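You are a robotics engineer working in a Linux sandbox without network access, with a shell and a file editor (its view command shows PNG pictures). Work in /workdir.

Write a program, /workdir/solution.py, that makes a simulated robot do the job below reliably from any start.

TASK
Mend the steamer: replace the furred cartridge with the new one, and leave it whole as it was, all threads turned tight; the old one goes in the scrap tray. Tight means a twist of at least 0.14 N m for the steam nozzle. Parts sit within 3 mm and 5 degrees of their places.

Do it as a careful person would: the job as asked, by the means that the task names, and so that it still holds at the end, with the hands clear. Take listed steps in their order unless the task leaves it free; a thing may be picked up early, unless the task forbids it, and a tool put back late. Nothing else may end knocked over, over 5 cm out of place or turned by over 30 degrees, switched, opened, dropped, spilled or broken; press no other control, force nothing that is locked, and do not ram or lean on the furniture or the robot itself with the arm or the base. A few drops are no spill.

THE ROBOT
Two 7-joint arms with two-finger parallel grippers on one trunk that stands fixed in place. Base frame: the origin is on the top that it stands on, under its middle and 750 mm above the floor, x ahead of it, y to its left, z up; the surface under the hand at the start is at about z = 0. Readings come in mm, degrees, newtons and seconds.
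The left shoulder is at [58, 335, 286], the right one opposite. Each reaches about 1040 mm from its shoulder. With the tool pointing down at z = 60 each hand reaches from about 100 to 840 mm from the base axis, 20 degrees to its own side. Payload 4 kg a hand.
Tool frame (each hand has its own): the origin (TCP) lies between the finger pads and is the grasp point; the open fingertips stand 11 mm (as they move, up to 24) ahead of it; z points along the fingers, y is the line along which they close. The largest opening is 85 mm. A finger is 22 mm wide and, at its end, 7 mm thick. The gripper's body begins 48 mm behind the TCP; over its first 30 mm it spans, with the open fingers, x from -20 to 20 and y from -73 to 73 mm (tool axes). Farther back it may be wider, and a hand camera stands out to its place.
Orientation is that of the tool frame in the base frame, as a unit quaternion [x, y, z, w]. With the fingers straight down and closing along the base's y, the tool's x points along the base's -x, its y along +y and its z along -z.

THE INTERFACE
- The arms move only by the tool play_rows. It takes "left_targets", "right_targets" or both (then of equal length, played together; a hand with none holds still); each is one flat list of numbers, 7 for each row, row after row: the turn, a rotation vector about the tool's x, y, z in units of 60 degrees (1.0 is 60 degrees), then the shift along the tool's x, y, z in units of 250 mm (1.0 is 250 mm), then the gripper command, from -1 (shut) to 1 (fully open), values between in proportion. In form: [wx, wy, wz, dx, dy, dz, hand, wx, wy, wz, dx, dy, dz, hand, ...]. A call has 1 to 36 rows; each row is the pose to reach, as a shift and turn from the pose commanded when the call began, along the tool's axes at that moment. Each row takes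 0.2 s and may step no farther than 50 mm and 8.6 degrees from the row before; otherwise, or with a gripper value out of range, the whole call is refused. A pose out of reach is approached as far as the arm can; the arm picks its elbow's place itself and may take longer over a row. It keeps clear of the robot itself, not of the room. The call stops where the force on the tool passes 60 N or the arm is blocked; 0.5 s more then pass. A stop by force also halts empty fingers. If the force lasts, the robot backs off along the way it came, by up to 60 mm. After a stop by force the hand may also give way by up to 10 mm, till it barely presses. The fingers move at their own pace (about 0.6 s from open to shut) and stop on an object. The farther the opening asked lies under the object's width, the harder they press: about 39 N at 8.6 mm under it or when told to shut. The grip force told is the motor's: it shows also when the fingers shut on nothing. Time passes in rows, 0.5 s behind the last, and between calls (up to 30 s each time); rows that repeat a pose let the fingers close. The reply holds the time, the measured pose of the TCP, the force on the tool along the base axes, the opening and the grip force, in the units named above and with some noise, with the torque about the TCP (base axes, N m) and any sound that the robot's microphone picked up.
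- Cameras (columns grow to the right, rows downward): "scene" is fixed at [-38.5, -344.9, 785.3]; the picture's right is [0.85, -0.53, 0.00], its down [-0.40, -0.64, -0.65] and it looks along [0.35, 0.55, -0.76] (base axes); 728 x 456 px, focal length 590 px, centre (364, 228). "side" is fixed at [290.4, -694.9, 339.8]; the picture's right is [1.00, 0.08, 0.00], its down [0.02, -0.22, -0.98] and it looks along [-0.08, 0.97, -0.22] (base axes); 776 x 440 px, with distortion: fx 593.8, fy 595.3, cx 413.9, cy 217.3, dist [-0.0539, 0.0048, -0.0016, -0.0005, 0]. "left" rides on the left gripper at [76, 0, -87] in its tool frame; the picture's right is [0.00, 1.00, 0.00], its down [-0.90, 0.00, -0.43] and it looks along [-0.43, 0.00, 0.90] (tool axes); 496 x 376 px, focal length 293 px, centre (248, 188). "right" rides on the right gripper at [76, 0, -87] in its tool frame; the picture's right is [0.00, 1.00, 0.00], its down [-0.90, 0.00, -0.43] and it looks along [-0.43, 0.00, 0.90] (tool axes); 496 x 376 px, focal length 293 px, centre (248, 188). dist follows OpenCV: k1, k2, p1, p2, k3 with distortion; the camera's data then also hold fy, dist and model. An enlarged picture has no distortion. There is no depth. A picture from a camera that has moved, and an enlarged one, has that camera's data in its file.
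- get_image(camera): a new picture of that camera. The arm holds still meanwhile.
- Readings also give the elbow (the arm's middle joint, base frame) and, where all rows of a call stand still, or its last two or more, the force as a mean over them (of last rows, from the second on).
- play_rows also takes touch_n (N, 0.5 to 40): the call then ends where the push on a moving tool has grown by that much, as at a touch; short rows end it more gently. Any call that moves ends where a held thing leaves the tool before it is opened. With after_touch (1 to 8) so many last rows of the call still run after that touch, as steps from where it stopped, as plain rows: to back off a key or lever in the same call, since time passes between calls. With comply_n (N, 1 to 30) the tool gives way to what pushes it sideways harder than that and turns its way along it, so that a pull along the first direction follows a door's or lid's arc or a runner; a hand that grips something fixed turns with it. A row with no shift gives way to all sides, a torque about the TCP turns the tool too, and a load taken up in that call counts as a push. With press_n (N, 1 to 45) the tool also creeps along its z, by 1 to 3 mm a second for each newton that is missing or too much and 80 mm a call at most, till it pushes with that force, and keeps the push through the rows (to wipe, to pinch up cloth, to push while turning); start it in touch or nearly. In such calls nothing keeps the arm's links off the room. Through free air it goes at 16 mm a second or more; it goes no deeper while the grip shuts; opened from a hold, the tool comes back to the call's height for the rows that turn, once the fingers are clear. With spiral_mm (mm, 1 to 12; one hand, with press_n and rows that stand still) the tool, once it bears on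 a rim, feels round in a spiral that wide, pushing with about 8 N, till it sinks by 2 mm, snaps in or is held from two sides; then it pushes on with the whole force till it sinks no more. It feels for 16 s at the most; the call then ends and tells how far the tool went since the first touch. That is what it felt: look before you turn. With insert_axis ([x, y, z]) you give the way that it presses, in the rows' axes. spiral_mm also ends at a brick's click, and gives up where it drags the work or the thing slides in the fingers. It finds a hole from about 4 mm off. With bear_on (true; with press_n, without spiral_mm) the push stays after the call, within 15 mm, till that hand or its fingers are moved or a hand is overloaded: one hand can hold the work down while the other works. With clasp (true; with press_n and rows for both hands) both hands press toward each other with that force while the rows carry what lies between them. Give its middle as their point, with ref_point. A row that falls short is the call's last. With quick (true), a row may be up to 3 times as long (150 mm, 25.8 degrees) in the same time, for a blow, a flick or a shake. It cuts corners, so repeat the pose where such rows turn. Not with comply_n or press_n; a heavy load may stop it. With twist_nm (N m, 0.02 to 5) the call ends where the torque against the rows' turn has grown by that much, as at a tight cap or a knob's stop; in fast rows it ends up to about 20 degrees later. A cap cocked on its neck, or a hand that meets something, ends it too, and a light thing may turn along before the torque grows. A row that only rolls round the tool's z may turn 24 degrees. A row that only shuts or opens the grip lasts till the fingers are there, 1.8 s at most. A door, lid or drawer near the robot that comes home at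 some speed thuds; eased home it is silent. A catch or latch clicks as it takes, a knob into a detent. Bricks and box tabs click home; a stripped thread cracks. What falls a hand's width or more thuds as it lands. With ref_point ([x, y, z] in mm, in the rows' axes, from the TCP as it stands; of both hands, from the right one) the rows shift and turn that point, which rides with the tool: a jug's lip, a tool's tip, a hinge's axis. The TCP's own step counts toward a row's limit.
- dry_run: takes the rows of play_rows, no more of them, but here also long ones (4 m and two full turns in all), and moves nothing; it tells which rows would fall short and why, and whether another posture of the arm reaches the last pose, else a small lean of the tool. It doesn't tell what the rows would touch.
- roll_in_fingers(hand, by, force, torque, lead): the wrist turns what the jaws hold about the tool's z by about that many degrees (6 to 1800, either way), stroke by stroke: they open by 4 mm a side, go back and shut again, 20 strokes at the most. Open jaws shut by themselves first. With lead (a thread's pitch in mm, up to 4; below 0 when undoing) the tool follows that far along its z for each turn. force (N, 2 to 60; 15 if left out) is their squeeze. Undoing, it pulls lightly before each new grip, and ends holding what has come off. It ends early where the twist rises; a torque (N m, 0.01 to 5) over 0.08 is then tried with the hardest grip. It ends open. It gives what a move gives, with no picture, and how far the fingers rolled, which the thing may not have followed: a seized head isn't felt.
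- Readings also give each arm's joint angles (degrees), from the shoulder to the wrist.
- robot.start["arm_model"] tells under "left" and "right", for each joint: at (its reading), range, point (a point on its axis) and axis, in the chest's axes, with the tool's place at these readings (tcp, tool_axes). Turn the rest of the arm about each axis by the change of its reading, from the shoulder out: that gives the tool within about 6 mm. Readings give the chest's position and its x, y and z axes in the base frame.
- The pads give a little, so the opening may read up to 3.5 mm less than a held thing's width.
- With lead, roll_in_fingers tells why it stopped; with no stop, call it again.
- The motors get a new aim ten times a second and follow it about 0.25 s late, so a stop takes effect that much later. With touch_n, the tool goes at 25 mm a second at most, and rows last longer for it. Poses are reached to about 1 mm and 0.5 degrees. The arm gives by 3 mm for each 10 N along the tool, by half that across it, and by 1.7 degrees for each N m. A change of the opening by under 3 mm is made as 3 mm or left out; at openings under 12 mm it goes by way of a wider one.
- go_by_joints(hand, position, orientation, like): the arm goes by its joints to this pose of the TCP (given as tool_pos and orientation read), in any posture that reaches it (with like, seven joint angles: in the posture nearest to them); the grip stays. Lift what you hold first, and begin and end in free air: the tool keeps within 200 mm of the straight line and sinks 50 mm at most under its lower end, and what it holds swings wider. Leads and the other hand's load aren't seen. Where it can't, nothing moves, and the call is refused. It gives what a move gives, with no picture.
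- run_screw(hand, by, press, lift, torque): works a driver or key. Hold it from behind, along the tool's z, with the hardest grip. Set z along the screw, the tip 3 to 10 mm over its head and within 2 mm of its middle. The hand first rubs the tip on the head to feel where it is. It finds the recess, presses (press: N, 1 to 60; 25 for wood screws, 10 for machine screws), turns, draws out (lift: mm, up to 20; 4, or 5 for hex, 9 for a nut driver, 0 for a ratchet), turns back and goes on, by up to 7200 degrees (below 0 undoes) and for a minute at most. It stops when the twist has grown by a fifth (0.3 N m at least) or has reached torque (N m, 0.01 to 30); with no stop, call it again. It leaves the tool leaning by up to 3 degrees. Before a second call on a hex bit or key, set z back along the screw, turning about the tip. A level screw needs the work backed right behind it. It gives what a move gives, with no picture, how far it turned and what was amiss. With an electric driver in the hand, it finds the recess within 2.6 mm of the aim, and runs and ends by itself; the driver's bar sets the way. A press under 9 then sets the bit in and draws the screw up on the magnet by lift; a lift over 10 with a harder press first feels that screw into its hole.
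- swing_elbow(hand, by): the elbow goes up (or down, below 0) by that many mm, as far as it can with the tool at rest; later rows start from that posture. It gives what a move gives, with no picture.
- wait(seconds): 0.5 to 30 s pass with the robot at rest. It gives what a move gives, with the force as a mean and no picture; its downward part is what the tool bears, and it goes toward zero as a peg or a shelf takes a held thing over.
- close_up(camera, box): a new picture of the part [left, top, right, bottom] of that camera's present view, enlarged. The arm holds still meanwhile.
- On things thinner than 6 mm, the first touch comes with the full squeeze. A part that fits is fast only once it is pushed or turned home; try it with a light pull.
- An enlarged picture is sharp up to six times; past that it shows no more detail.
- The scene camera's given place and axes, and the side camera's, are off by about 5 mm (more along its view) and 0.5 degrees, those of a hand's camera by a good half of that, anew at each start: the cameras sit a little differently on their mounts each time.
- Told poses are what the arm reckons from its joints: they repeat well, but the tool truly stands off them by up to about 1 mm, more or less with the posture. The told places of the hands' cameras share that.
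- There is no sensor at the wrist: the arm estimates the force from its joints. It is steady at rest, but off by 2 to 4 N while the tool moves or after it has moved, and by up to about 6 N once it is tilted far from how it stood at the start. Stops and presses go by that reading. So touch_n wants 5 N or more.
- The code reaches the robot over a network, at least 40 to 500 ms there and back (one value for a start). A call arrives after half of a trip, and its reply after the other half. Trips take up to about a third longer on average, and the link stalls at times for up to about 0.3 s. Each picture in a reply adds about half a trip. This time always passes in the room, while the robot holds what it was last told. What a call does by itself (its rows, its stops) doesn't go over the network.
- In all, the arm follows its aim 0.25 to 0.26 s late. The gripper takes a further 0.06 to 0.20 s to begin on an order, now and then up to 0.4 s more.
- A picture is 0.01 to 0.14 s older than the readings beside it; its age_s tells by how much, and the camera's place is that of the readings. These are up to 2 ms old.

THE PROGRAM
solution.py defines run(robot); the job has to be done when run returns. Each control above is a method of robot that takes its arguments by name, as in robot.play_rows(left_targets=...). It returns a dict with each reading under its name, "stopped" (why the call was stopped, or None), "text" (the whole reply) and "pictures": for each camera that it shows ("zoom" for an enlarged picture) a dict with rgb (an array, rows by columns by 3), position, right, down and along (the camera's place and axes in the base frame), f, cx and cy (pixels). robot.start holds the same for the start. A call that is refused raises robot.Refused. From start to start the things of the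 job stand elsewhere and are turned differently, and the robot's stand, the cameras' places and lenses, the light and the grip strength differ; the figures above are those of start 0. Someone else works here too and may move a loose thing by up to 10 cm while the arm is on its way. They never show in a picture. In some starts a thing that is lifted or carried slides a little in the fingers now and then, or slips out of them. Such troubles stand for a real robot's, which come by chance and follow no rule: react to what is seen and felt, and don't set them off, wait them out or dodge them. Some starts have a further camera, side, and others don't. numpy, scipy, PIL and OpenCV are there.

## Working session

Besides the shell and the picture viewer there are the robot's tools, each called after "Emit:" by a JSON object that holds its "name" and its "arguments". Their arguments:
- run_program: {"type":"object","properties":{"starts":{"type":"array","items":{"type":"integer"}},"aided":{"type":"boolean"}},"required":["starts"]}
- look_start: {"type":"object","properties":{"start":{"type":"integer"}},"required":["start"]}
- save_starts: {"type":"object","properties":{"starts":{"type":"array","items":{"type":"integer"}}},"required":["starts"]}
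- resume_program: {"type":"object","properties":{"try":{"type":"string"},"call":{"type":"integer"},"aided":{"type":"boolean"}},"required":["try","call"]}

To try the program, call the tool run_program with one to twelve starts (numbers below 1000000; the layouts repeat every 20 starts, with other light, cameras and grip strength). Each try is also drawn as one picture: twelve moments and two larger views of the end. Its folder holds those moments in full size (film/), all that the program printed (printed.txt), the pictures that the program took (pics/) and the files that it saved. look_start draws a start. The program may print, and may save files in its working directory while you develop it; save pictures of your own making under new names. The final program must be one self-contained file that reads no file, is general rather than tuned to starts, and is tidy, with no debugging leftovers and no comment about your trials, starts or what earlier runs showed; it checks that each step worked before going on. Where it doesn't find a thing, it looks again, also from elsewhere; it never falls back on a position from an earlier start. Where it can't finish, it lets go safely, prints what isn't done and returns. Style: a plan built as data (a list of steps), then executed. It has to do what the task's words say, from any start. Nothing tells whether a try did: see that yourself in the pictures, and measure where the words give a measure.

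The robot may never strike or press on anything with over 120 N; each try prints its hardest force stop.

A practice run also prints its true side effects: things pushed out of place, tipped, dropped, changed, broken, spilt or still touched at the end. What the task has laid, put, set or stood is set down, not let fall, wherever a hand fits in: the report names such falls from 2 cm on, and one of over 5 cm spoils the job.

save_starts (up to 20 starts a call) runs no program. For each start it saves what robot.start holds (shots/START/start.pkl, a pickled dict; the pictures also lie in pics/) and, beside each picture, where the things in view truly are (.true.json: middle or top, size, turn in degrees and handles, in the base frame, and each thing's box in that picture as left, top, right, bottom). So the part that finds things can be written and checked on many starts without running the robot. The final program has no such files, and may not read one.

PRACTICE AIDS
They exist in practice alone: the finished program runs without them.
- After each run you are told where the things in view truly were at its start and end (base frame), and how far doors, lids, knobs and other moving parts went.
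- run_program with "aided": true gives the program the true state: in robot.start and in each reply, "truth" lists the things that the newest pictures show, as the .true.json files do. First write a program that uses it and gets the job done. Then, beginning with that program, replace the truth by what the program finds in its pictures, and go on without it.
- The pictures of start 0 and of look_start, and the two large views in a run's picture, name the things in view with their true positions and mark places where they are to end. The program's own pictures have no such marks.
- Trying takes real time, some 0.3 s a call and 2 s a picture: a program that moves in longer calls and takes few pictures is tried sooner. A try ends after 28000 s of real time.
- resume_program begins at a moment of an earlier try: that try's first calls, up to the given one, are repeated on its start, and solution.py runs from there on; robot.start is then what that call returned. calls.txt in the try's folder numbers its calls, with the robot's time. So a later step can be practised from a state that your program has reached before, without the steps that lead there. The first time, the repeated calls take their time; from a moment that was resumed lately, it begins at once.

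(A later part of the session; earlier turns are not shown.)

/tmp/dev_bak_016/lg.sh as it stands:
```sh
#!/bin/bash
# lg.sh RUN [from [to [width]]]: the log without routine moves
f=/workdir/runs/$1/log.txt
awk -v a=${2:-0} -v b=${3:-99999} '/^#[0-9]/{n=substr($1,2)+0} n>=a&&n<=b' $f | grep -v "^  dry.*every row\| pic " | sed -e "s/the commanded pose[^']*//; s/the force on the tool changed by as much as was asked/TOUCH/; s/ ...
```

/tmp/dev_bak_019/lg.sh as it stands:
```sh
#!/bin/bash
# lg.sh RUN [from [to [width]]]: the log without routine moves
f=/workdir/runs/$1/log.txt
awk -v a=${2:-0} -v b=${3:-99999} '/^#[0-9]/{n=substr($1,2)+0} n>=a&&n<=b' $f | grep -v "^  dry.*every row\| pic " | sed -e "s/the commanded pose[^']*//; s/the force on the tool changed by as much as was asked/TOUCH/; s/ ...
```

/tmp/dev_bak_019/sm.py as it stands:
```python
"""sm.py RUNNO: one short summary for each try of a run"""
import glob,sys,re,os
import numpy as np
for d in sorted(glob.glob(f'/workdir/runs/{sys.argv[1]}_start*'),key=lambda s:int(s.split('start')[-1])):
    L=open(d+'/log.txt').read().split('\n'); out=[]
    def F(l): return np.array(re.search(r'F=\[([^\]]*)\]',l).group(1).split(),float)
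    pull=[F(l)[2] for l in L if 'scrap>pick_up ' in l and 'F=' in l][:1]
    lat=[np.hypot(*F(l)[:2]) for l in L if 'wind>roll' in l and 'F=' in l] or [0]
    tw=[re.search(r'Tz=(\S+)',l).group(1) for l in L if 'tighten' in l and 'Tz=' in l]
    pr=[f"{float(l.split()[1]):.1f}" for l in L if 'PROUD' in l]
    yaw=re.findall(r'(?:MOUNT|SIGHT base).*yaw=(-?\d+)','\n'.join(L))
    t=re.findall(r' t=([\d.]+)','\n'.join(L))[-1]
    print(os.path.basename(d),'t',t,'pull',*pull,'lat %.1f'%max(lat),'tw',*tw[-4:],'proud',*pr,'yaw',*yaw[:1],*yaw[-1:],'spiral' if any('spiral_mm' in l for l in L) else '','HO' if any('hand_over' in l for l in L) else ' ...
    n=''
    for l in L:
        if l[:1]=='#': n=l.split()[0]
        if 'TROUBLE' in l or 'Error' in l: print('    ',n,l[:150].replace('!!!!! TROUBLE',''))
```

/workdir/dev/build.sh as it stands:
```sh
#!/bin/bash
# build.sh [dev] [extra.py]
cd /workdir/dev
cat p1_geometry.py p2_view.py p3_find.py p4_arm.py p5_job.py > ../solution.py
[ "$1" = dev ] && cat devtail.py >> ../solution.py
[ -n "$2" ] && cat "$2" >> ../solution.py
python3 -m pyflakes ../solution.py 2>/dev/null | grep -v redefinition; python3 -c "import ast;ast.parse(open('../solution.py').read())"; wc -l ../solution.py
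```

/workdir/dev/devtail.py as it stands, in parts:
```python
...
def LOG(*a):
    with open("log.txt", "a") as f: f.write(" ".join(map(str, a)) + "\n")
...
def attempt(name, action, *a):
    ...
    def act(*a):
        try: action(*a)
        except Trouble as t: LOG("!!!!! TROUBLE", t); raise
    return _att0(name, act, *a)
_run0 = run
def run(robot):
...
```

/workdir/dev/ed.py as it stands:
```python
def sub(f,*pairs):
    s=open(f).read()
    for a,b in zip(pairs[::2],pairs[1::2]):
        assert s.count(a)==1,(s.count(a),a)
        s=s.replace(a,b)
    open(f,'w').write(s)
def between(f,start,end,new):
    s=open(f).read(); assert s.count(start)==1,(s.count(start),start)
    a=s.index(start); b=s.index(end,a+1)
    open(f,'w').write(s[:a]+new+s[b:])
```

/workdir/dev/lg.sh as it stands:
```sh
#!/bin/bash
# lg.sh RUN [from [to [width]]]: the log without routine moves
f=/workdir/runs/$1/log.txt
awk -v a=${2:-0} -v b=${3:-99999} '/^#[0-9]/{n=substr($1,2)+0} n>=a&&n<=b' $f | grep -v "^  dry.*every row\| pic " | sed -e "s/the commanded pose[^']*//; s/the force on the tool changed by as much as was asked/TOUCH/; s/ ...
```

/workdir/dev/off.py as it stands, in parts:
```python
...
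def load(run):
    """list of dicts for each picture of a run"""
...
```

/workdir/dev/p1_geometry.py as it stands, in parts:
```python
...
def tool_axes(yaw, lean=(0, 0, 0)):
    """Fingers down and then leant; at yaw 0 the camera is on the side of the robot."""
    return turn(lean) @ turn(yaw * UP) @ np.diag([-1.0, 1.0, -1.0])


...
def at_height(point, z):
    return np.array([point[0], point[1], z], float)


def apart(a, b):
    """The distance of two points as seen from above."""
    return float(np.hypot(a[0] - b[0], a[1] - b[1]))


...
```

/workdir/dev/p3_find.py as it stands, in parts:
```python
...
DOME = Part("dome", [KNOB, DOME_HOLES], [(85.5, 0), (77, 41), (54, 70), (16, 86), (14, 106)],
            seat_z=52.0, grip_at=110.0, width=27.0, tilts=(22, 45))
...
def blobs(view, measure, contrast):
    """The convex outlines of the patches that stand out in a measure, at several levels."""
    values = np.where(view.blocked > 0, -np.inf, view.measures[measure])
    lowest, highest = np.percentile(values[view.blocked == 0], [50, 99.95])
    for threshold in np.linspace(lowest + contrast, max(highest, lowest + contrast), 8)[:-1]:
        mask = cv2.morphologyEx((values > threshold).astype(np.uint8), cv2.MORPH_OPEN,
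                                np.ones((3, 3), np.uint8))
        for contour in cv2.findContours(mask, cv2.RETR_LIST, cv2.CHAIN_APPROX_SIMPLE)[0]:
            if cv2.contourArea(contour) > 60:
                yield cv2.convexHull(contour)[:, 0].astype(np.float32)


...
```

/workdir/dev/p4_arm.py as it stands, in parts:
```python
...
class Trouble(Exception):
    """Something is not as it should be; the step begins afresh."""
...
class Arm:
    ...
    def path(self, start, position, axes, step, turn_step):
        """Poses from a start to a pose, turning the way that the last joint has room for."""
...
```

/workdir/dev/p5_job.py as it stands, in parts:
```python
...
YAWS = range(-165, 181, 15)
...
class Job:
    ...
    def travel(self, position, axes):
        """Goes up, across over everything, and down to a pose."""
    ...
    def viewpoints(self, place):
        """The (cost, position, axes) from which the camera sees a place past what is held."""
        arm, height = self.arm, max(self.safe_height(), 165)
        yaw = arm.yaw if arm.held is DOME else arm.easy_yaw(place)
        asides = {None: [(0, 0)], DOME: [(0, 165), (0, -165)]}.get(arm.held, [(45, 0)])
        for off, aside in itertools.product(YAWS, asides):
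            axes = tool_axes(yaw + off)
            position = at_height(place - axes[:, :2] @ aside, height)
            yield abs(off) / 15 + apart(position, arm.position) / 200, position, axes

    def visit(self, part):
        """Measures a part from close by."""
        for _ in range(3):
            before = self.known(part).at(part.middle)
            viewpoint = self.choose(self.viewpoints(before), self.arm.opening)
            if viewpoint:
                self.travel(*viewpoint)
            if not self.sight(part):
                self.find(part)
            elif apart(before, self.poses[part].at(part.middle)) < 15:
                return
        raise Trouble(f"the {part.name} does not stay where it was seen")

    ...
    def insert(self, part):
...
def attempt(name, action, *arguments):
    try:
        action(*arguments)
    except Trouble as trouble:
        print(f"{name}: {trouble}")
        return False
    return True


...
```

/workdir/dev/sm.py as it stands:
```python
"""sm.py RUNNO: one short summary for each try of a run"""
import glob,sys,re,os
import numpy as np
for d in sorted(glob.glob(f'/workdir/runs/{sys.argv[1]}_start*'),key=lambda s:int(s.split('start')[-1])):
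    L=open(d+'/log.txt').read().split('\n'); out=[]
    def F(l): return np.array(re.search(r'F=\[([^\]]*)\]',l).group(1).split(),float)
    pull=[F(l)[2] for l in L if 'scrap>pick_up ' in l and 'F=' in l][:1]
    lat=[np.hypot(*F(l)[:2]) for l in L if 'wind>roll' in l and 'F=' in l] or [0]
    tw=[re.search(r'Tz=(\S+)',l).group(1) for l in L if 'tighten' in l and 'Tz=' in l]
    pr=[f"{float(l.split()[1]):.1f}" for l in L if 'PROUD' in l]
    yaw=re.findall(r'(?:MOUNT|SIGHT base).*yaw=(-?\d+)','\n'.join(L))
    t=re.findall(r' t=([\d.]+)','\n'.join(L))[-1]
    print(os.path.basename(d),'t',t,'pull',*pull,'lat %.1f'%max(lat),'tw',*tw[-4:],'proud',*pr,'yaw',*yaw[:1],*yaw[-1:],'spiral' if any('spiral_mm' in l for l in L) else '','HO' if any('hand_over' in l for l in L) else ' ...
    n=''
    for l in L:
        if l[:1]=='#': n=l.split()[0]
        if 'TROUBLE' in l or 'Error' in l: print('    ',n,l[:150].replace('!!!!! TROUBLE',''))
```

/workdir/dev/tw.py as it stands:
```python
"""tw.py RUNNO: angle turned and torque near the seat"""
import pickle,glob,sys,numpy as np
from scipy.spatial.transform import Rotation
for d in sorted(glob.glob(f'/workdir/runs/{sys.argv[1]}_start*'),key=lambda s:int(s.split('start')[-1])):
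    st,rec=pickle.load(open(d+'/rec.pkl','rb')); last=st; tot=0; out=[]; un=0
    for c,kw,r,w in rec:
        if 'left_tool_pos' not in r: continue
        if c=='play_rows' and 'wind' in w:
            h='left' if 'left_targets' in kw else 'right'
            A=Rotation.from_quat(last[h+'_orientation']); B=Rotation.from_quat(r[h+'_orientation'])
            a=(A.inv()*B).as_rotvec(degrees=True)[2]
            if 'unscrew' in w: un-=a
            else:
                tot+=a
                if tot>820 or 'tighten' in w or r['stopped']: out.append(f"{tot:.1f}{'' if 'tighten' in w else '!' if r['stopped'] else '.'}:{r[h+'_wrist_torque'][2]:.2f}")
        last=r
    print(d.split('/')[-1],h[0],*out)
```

```bash
cd /workdir && python dev/sm.py 020; python dev/tw.py 020 | tail -1;  dev/lg.sh 020_start9 158 172 200 | cut -c1-220 | grep -v "^  File\|^    "| head -40; grep "solution.py\|<string>\|line" runs/020_start9/log.txt | tail -12 | cut -c1-150
```

```text
020_start9 t 275.4 pull lat 5.7 tw proud yaw -131 -131   pop
     #172 IndexError: index -1 is out of bounds for axis 0 with size 0
020_start11 t 560.1 pull lat 2.9 tw 0.23 0.28 0.45 1.17 proud 0.0 yaw -86 -86   pop snap
020_start11 r 872.2.:-0.12 880.1.:0.07 880.9:0.08 881.8:0.09 882.7:0.04 883.7:0.04 884.8:0.00 885.8:0.05 886.9:0.03 887.6:0.04 889.1:0.08 889.7:0.16 891.1:0.13 891.7:0.14 892.7:0.16 893.7:0.16 895.1:0.20 895.5:0.15 896.6:0.11 897.5:0.16 898.6:0.19 899.5:0.23 900.6:0.28 901.2:0.45 901.3:1.17
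===== push the new cartridge home
#159 change_arms>rest l t=272.2 p=[355.3 356.1 329.9] e=[-0.91 -0.68 -0.1 ] y=-174 l=[ 0.12 -0.11] F=[-0.2 1.6 -0.3] Tz=0.03 w=56.1 q7=-1 
#160 change_arms>rest l t=275.4 p=[329.8 619.7 379.8] e=[-0.2 -0.3 -0.2] y=-132 l=[-0.05 0.1 ] F=[-1.1 -1.9 -0.7] Tz=0.0 w=56.1 q7=11 
 dry choose>reaches right hand would fall short: row 20, 21, 22 (row 20: the arm would meet the other arm; short by 38.0 mm and 4.0 degrees; no clear posture reaches the 
 dry choose>reaches right hand would fall short: row 20, 21, 22 (row 20: the arm would meet the other arm; short by 38.0 mm and 3.0 degrees; no clear posture reaches the 
 dry choose>reaches right hand would fall short: row 20, 21, 22 (row 20: the arm would meet the other arm; short by 38.0 mm and 7.0 degrees; no clear posture reaches the 
 dry choose>reaches right hand would fall short: row 20, 21, 22 (row 20: the arm would meet the other arm; short by 38.0 mm and 2.0 degrees; no clear posture reaches the 
 dry choose>reaches right hand would fall short: row 20, 21, 22 (row 20: the arm would meet the other arm; short by 38.0 mm and 3.0 degrees; no clear posture reaches the 
 dry choose>reaches right hand would fall short: row 20, 21, 22 (row 20: the arm would meet the other arm; short by 38.0 mm and 1.0 degrees; no clear posture reaches the 
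 dry choose>reaches right hand would fall short: row 20, 21, 22 (row 20: the arm would meet the other arm; short by 38.0 mm and 4.0 degrees; no clear posture reaches the 
 dry choose>reaches right hand would fall short: row 20, 21, 22 (row 20: the arm would meet the other arm; short by 38.0 mm and 1.0 degrees; no clear posture reaches the 
 dry choose>reaches right hand would fall short: row 20, 21, 22 (row 20: the arm would meet the other arm; short by 43.0 mm and 8.0 degrees; no clear posture reaches the 
 dry choose>reaches right hand would fall short: row 20, 21, 22 (row 20: the arm would meet the other arm; short by 38.0 mm and 0.0 degrees; no clear posture reaches the 
 dry choose>reaches right hand would fall short: row 20, 21, 22 (row 20: the arm would meet the other arm; short by 38.0 mm and 0.0 degrees; no clear posture reaches the 
Traceback (most recent call last):
 File "solution.py", line 1525, in run
 try: _run0(robot)
 ~~~~~^^^^^^^
 File "solution.py", line 1449, in run
 if attempt(step.name, step.action, job, *step.arguments):
 ~~~~~~~^^^^^^^^^^^^^^^^^^^^^^^^^^^^^^^^^^^^^^^^^^^^^^
 File "solution.py", line 1522, in attempt
 return _att0(name, act, *a)
 File "solution.py", line 1438, in attempt
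 action(*arguments)
 ~~~~~~^^^^^^^^^^^^
 File "solution.py", line 1520, in act
 try: action(*a)
 ~~~~~~^^^^
 File "solution.py", line 1284, in insert
 foot, yaw = self.over_steamer(part, part.seat_z)
 ~~~~~~~~~~~~~~~~~^^^^^^^^^^^^^^^^^^^
 File "solution.py", line 1271, in over_steamer
 self.pick_up(part)
 ~~~~~~~~~~~~^^^^^^
 File "solution.py", line 1083, in pick_up
 self.grasp(part)
 ~~~~~~~~~~^^^^^^
 File "solution.py", line 1043, in grasp
 position, axes = self.line_up(part, roll)
  File "solution.py", line 1501, in _sight
  File "solution.py", line 883, in sight
  File "solution.py", line 407, in spot
  File "solution.py", line 381, in guesses
  File "solution.py", line 369, in blobs
```

```bash
cd /workdir && dev/lg.sh 019_start9 155 200 200 | cut -c1-150 | grep -v "^ dry" | head -24; dev/lg.sh 019_start9 155 200 200 | grep -c "^ dry"; grep -n "short by" runs/020_start9/log.txt | head -3 | cut -c1-250; python - <<'E'
import pickle
st,rec=pickle.load(open('/workdir/runs/020_start9/rec.pkl','rb'))
for c,k,r,w in rec[-8:]:
    print(c,w,r['text'][:400] if c=='dry_run' else k)
E
```

```text
#169 line_up>travel r t=275.4 p=[198.5 318.8 150.8] e=[-0.88 0.37 0.58] y=-55 l=[14.81 10.62] F=[-0.4 -0.8 1. ] Tz=0.05 w=56.8 q7=41 
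#170 travel>feel r t=276.4 p=[199.5 318. 144. ] e=[ 0.12 -0.43 -0.32] y=-55 l=[14.82 10.6 ] F=[-0.5 0.2 1.3] Tz=0.06 w=56.8 q7=41 {'touch_n': 10.0} 
 SIGHT new cartridge True 2 1.0 1.0 [184.53 339.29 43.13] tilt=0.0 TRUE c=[184.0, 339.0, 43.0] tilt=0 yaw=114.0
#172 pick_up>grasp r t=277.4 p=[199.2 318. 146.2] e=[-0.17 0.01 0.18] y=-55 l=[14.82 10.6 ] F=[-0.1 -0.1 0.7] Tz=-0.04 w=56.8 q7=41 
#173 grasp>feel r t=280.8 p=[186.8 335.8 79. ] e=[-0.2 0.06 -0.44] y=-55 l=[14.82 10.6 ] F=[-0.2 -2. -0.4] Tz=0.07 w=56.8 q7=40 {'touch_n': 10.0} 
 SIGHT new cartridge True 2 1.0 1.0 [184.72 339.2 42.82] tilt=0.0 TRUE c=[184.0, 339.0, 43.0] tilt=0 yaw=114.0
#175 shut_on>grip r t=282.8 p=[187.2 335.6 79.1] e=[ 0.26 -0.16 -0.19] y=-55 l=[14.71 10.23] F=[-0.9 -2.7 -0.3] Tz=-0.04 w=33.7 q7=39 
#176 pick_up>lift r t=284.9 p=[186.6 335.8 95.3] e=[-0.34 0.04 0.01] y=-55 l=[14.71 10.23] F=[-1. -2. -1.4] Tz=-0.23 w=33.7 q7=39 
#177 pick_up>lift r t=287.8 p=[186.5 335.9 140. ] e=[-0.44 0.14 0.71] y=-55 l=[14.71 10.23] F=[-2.3 -0.8 -1.8] Tz=-0.4 w=33.7 q7=40 
#178 lift>rise r t=289.2 p=[186.5 335.6 198.8] e=[-0.35 -0.19 0.4 ] y=-55 l=[14.65 10.13] F=[-0.8 -1.4 -1.4] Tz=-0.16 w=33.7 q7=40 
 HOLD new cartridge 1 1.0 [-17.76 0.05 69.17] [ 0.31 -0. -0.95] -> [-17.92 0.63 69.05] [ 0.31 0. -0.95] [184.64 339.48 162.58] tilt=0.3 TRUE c=[184.0,
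#181 stand>travel r t=293.3 p=[381.6 66.2 198.3] e=[-0.37 0.24 -0.04] y=-55 l=[14.6 10.28] F=[-1.4 0.2 -0.7] Tz=0.08 w=33.7 q7=68 
 HOLD new cartridge 1 1.0 [-17.92 0.63 69.05] [ 0.31 0. -0.95] -> [-17.97 0.86 69.14] [ 0.31 -0. -0.95] [379.78 70.17 161.98] tilt=0.3 TRUE c=[379.0, 
#183 lower_onto>travel r t=294.3 p=[381.9 66.4 198.5] e=[0.01 0.57 0.17] y=-55 l=[14.71 10.23] F=[-0.9 0. -0.6] Tz=0.11 w=33.7 q7=68 
#184 travel>feel r t=299.3 p=[382.4 66.1 91.5] e=[0.51 0.27 0.21] y=-55 l=[14.91 10.63] F=[-2.3 -0.5 -0.6] Tz=-0.06 w=33.7 q7=67 {'touch_n': 10.0} 
#185 lower_onto>feel r t=302.9 p=[382.3 66.6 71.3] e=[0.41 0.77 8.01] y=-55 l=[14.91 10.63] F=[-1.7 -1.9 1.1] Tz=-0.11 w=33.7 q7=67 {'touch_n': 10.0} 
#186 lower_onto>feel r t=305.0 p=[382.2 66.4 71.2] e=[0.26 0.47 6.86] y=-55 l=[14.96 10.48] F=[-2. -2. 0.6] Tz=-0.14 w=33.7 q7=67 {'touch_n': 10.0} ["
#187 let_go>grip r t=306.2 p=[382.2 66.4 71.2] e=[0. 0. 0.] y=-55 l=[14.96 10.48] F=[-1.8 -1.5 0.5] Tz=-0.11 w=55.7 q7=67 
#188 stand>release r t=307.8 p=[395. 47.4 137.7] e=[ 0.22 -1.03 0.03] y=-55 l=[14.96 10.48] F=[-0.8 0.7 -1.1] Tz=0.06 w=55.7 q7=70 
 SIGHT new cartridge True 2 1.0 1.0 [379.73 70.16 35.16] tilt=0.0 TRUE c=[379.0, 70.0, 35.0] tilt=0 yaw=115.0
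#191 travel>rise r t=309.3 p=[394.4 47.6 150. ] e=[-0.49 -0.31 -0.25] y=-55 l=[14.96 10.48] F=[-0.3 0.2 -0.5] Tz=-0.01 w=55.7 q7=70 
#192 line_up>travel r t=312.5 p=[379.3 69.8 150.4] e=[-0.43 -0.36 0.15] y=-128 l=[0.1 0.05] F=[-1.5 -1. -0.3] Tz=-0.03 w=55.7 q7=-8 
#193 travel>feel r t=313.7 p=[379.4 70.1 139.4] e=[-0.33 -0.06 -0.76] y=-128 l=[-0.05 0.1 ] F=[-1.2 0.6 0. ] Tz=-0.05 w=55.7 q7=-8 {'touch_n': 10.0} 
 SIGHT new cartridge True 2 0.9 0.94 [379.51 70.45 35.32] tilt=0.0 TRUE c=[379.0, 70.0, 35.0] tilt=0 yaw=115.0
0
217:  dry insert>over_steamer>pick_up>grasp>line_up>visit>choose>reaches right hand would fall short: row 20, 21, 22 (row 20: the arm would meet the other arm; short by 38.0 mm and 4.0 degrees; no clear posture reaches the 
218:  dry insert>over_steamer>pick_up>grasp>line_up>visit>choose>reaches right hand would fall short: row 20, 21, 22 (row 20: the arm would meet the other arm; short by 38.0 mm and 3.0 degrees; no clear posture reaches the 
219:  dry insert>over_steamer>pick_up>grasp>line_up>visit>choose>reaches right hand would fall short: row 20, 21, 22 (row 20: the arm would meet the other arm; short by 38.0 mm and 7.0 degrees; no clear posture reaches the 
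dry_run insert>over_steamer>pick_up>grasp>line_up>visit>choose>reaches right hand would fall short: row 20, 21, 22 (row 20: the arm would meet the other arm; short by 38.0 mm and 3.0 degrees; no clear posture reaches the last pose from here; it does with the tool turned by [14.0, 5.0, 0.0] degrees about the base axes)
dry_run insert>over_steamer>pick_up>grasp>line_up>visit>choose>reaches right hand would fall short: row 20, 21, 22 (row 20: the arm would meet the other arm; short by 38.0 mm and 1.0 degrees; no clear posture reaches the last pose from here; it does with the tool turned by [14.0, -6.0, 0.0] degrees about the base axes)
dry_run insert>over_steamer>pick_up>grasp>line_up>visit>choose>reaches right hand would fall short: row 20, 21, 22 (row 20: the arm would meet the other arm; short by 38.0 mm and 4.0 degrees; no clear posture reaches the last pose from here; it does with the tool turned by [14.0, 5.0, 0.0] degrees about the base axes)
dry_run insert>over_steamer>pick_up>grasp>line_up>visit>choose>reaches right hand would fall short: row 20, 21, 22 (row 20: the arm would meet the other arm; short by 38.0 mm and 1.0 degrees; no clear posture reaches the last pose from here; it does with the tool turned by [15.0, -3.0, 0.0] degrees about the base axes)
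dry_run insert>over_steamer>pick_up>grasp>line_up>visit>choose>reaches right hand would fall short: row 20, 21, 22 (row 20: the arm would meet the other arm; short by 43.0 mm and 8.0 degrees; no clear posture reaches the last pose from here; it does with the tool turned by [12.0, 9.0, 0.0] degrees about the base axes)
dry_run insert>over_steamer>pick_up>grasp>line_up>visit>choose>reaches right hand would fall short: row 20, 21, 22 (row 20: the arm would meet the other arm; short by 38.0 mm and 0.0 degrees; no clear posture reaches the last pose from here; it does with the tool turned by [10.0, 11.0, 0.0] degrees about the base axes)
dry_run insert>over_steamer>pick_up>grasp>line_up>visit>choose>reaches right hand would fall short: row 20, 21, 22 (row 20: the arm would meet the other arm; short by 38.0 mm and 0.0 degrees; no clear posture reaches the last pose from here; it does with the tool turned by [12.0, 9.0, 0.0] degrees about the base axes)
close_up insert>over_steamer>pick_up>grasp>line_up>visit>sight {'camera': 'right', 'box': [0, 313, 82, 376]}
```

```bash
cd /workdir/dev && cat > /tmp/e2.py <<'E'
import sys; sys.path.insert(0,'/workdir/dev')
from ed import *
sub('p3_find.py','''    values = np.where(view.blocked > 0, -np.inf, view.measures[measure])
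''','''    if view.blocked.all():
        return
    values = np.where(view.blocked > 0, -np.inf, view.measures[measure])
''')
sub('p5_job.py','''        asides = {None: [(0, 0)], DOME: [(0, 165), (0, -165)]}.get(arm.held, [(45, 0)])
        for off, aside in itertools.product(YAWS, asides):
            axes = tool_axes(yaw + off)
            position = at_height(place - axes[:, :2] @ aside, height)
            yield abs(off) / 15 + apart(position, arm.position) / 200, position, axes
''','''        asides = {None: [(0, 0), (0, 90), (0, -90)], DOME: [(0, 165), (0, -165)]}
        for off, aside in itertools.product(YAWS, asides.get(arm.held, [(45, 0)])):
            axes = tool_axes(yaw + off)
            position = at_height(place - axes[:, :2] @ aside, height)
            cost = abs(off) / 15 + abs(aside[1]) / 30 + apart(position, arm.position) / 200
            yield cost, position, axes
''','''            if viewpoint:
                self.travel(*viewpoint)
''','''            if viewpoint is None:
                raise Trouble(f"the hand cannot get near the {part.name}")
            self.travel(*viewpoint)
''','except Trouble as trouble:','except Exception as trouble:')
sub('devtail.py','''        except Trouble as t: LOG("!!!!! TROUBLE", t); raise
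''','''        except Trouble as t: LOG("!!!!! TROUBLE", t); raise
        except Exception: LOG("!!!!! TROUBLE CRASH", _tb.format_exc()[-1500:]); raise
''')
E
python /tmp/e2.py && ./build.sh dev
```

```text
1532 ../solution.py
```

Emit:
{"name": "run_program", "arguments": {"starts": [9,7], "aided": true}}

```text
start 9: the program ran to its end; ended at 596 s after 365 calls; force stops 0; side effects: none; picture: runs/021_start9/film.png
truly, at the start (base frame, mm): cap steamer middle [230.0, 21.0, 36.0], turned -131.0 degrees; new cartridge middle [184.0, 339.0, 43.0], turned 114.0 degrees; steam dome middle [230.0, 21.0, 105.0], turned -131.0 degrees; scrap tray top [356.0, 359.0, 4.0], turned -84.0 degrees; cap steamer leaflet middle [571.0, 150.0, 133.0], turned -86.0 degrees; scrap tray middle [356.0, 359.0, 15.0], turned -84.0 degrees; box lid middle [263.0, 608.0, 100.0], turned -88.0 degrees; cartridge board middle [225.0, 320.0, 12.0], turned -76.0 degrees; baseball cap middle [294.0, 605.0, 74.0], its own corners [[165.0, 684.0, 38.0], [165.0, 541.0, 27.0], [373.0, 530.0, 60.0], [370.0, 666.0, 82.0]], 71% lying open; storage box middle [263.0, 608.0, 50.0], turned -88.0 degrees; baseball cap middle [272.0, 614.0, 49.0], its own corners [[123.0, 680.0, 15.0], [133.0, 530.0, 13.0], [343.0, 538.0, 15.0], [400.0, 707.0, 62.0]], 68% lying open; baseball cap middle [269.0, 614.0, 46.0], its own corners [[133.0, 686.0, 6.0], [139.0, 532.0, 6.0], [347.0, 553.0, 14.0], [348.0, 689.0, 16.0]], 70% lying open
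truly, at the end (base frame, mm): cap steamer middle [229.0, 21.0, 36.0], turned -131.0 degrees; new cartridge middle [229.0, 20.0, 62.0], turned 126.0 degrees; steam dome middle [229.0, 21.0, 105.0], turned -131.0 degrees; furred cartridge middle [356.0, 358.0, 39.0], turned -64.0 degrees; scrap tray top [356.0, 359.0, 4.0], turned -84.0 degrees; box lid middle [263.0, 608.0, 100.0], turned -88.0 degrees; baseball cap middle [294.0, 605.0, 74.0], its own corners [[165.0, 684.0, 38.0], [165.0, 541.0, 27.0], [373.0, 530.0, 60.0], [370.0, 666.0, 82.0]], 71% lying open; lid of the empty box middle [495.0, -565.0, 100.0], turned -92.0 degrees; storage box middle [263.0, 608.0, 50.0], turned -88.0 degrees; baseball cap middle [272.0, 614.0, 49.0], its own corners [[123.0, 680.0, 15.0], [133.0, 530.0, 13.0], [343.0, 538.0, 15.0], [400.0, 707.0, 62.0]], 68% lying open; baseball cap middle [269.0, 614.0, 46.0], its own corners [[133.0, 686.0, 6.0], [139.0, 532.0, 6.0], [347.0, 553.0, 14.0], [348.0, 689.0, 16.0]], 70% lying open; lint roller middle [215.0, -558.0, 26.0], turned 82.0 degrees; empty storage box middle [495.0, -565.0, 50.0], turned -92.0 degrees; lint roller roll middle [222.0, -507.0, 26.0], turned to 0.0 degrees (shut 0.0, open 360.0); spray bottle trigger middle [587.0, -351.0, 225.0], turned to -0.0 degrees (shut 0.0, open 20.0); sponge middle [390.0, -385.0, 16.0]
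truly, parts that move: spray bottle trigger turns from 0 (shut) to 20 (open) degrees: -0 at the start, -0 to -0 on the way, -0 at the end; lint roller roll turns from 0 (shut) to 360 (open) degrees: 0 at the start, 0 to 0 on the way, 0 at the end
The steamer is mended.

start 7: the program ran to its end; ended at 515 s after 306 calls; force stops 0; side effects: none; picture: runs/021_start7/film.png
truly, at the start (base frame, mm): cap steamer middle [295.0, -56.0, 36.0], turned -73.0 degrees; new cartridge middle [192.0, 238.0, 43.0], turned 153.0 degrees; steam dome middle [295.0, -56.0, 105.0], turned -73.0 degrees; scrap tray top [377.0, 274.0, 4.0], turned -96.0 degrees; cap steamer leaflet middle [558.0, -30.0, 133.0], turned -96.0 degrees; scrap tray middle [377.0, 274.0, 15.0], turned -96.0 degrees; spray bottle trigger middle [587.0, -451.0, 225.0], turned to -0.0 degrees (shut 0.0, open 20.0); cartridge board middle [231.0, 222.0, 12.0], turned -64.0 degrees; box lid middle [263.0, 508.0, 100.0], turned -88.0 degrees; baseball cap middle [294.0, 505.0, 74.0], its own corners [[165.0, 584.0, 38.0], [165.0, 441.0, 27.0], [373.0, 430.0, 60.0], [370.0, 566.0, 82.0]], 71% lying open; storage box middle [263.0, 508.0, 50.0], turned -88.0 degrees
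truly, at the end (base frame, mm): cap steamer middle [295.0, -57.0, 36.0], turned -73.0 degrees; new cartridge middle [296.0, -56.0, 62.0], turned 126.0 degrees; steam dome middle [295.0, -57.0, 105.0], turned -73.0 degrees; furred cartridge middle [378.0, 273.0, 39.0], turned -61.0 degrees; scrap tray top [377.0, 274.0, 4.0], turned -96.0 degrees; box lid middle [263.0, 508.0, 100.0], turned -88.0 degrees; lid of the empty box middle [495.0, -665.0, 100.0], turned -92.0 degrees; baseball cap middle [294.0, 505.0, 74.0], its own corners [[165.0, 584.0, 38.0], [165.0, 441.0, 27.0], [373.0, 430.0, 60.0], [370.0, 566.0, 82.0]], 71% lying open; spray bottle trigger middle [587.0, -451.0, 225.0], turned to -0.0 degrees (shut 0.0, open 20.0); storage box middle [263.0, 508.0, 50.0], turned -88.0 degrees; lint roller roll middle [222.0, -607.0, 26.0], turned to 0.0 degrees (shut 0.0, open 360.0); baseball cap middle [272.0, 514.0, 49.0], its own corners [[123.0, 580.0, 15.0], [133.0, 430.0, 13.0], [343.0, 438.0, 15.0], [400.0, 607.0, 62.0]], 68% lying open; lint roller middle [215.0, -658.0, 26.0], turned 82.0 degrees; empty storage box middle [495.0, -665.0, 50.0], turned -92.0 degrees; sponge middle [390.0, -485.0, 16.0]; cap brush middle [209.0, -428.0, 16.0], turned -62.0 degrees
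truly, parts that move: spray bottle trigger turns from 0 (shut) to 20 (open) degrees: -0 at the start, -0 to -0 on the way, -0 at the end; lint roller roll turns from 0 (shut) to 360 (open) degrees: 0 at the start, 0 to 0 on the way, 0 at the end
The steamer is mended.
```

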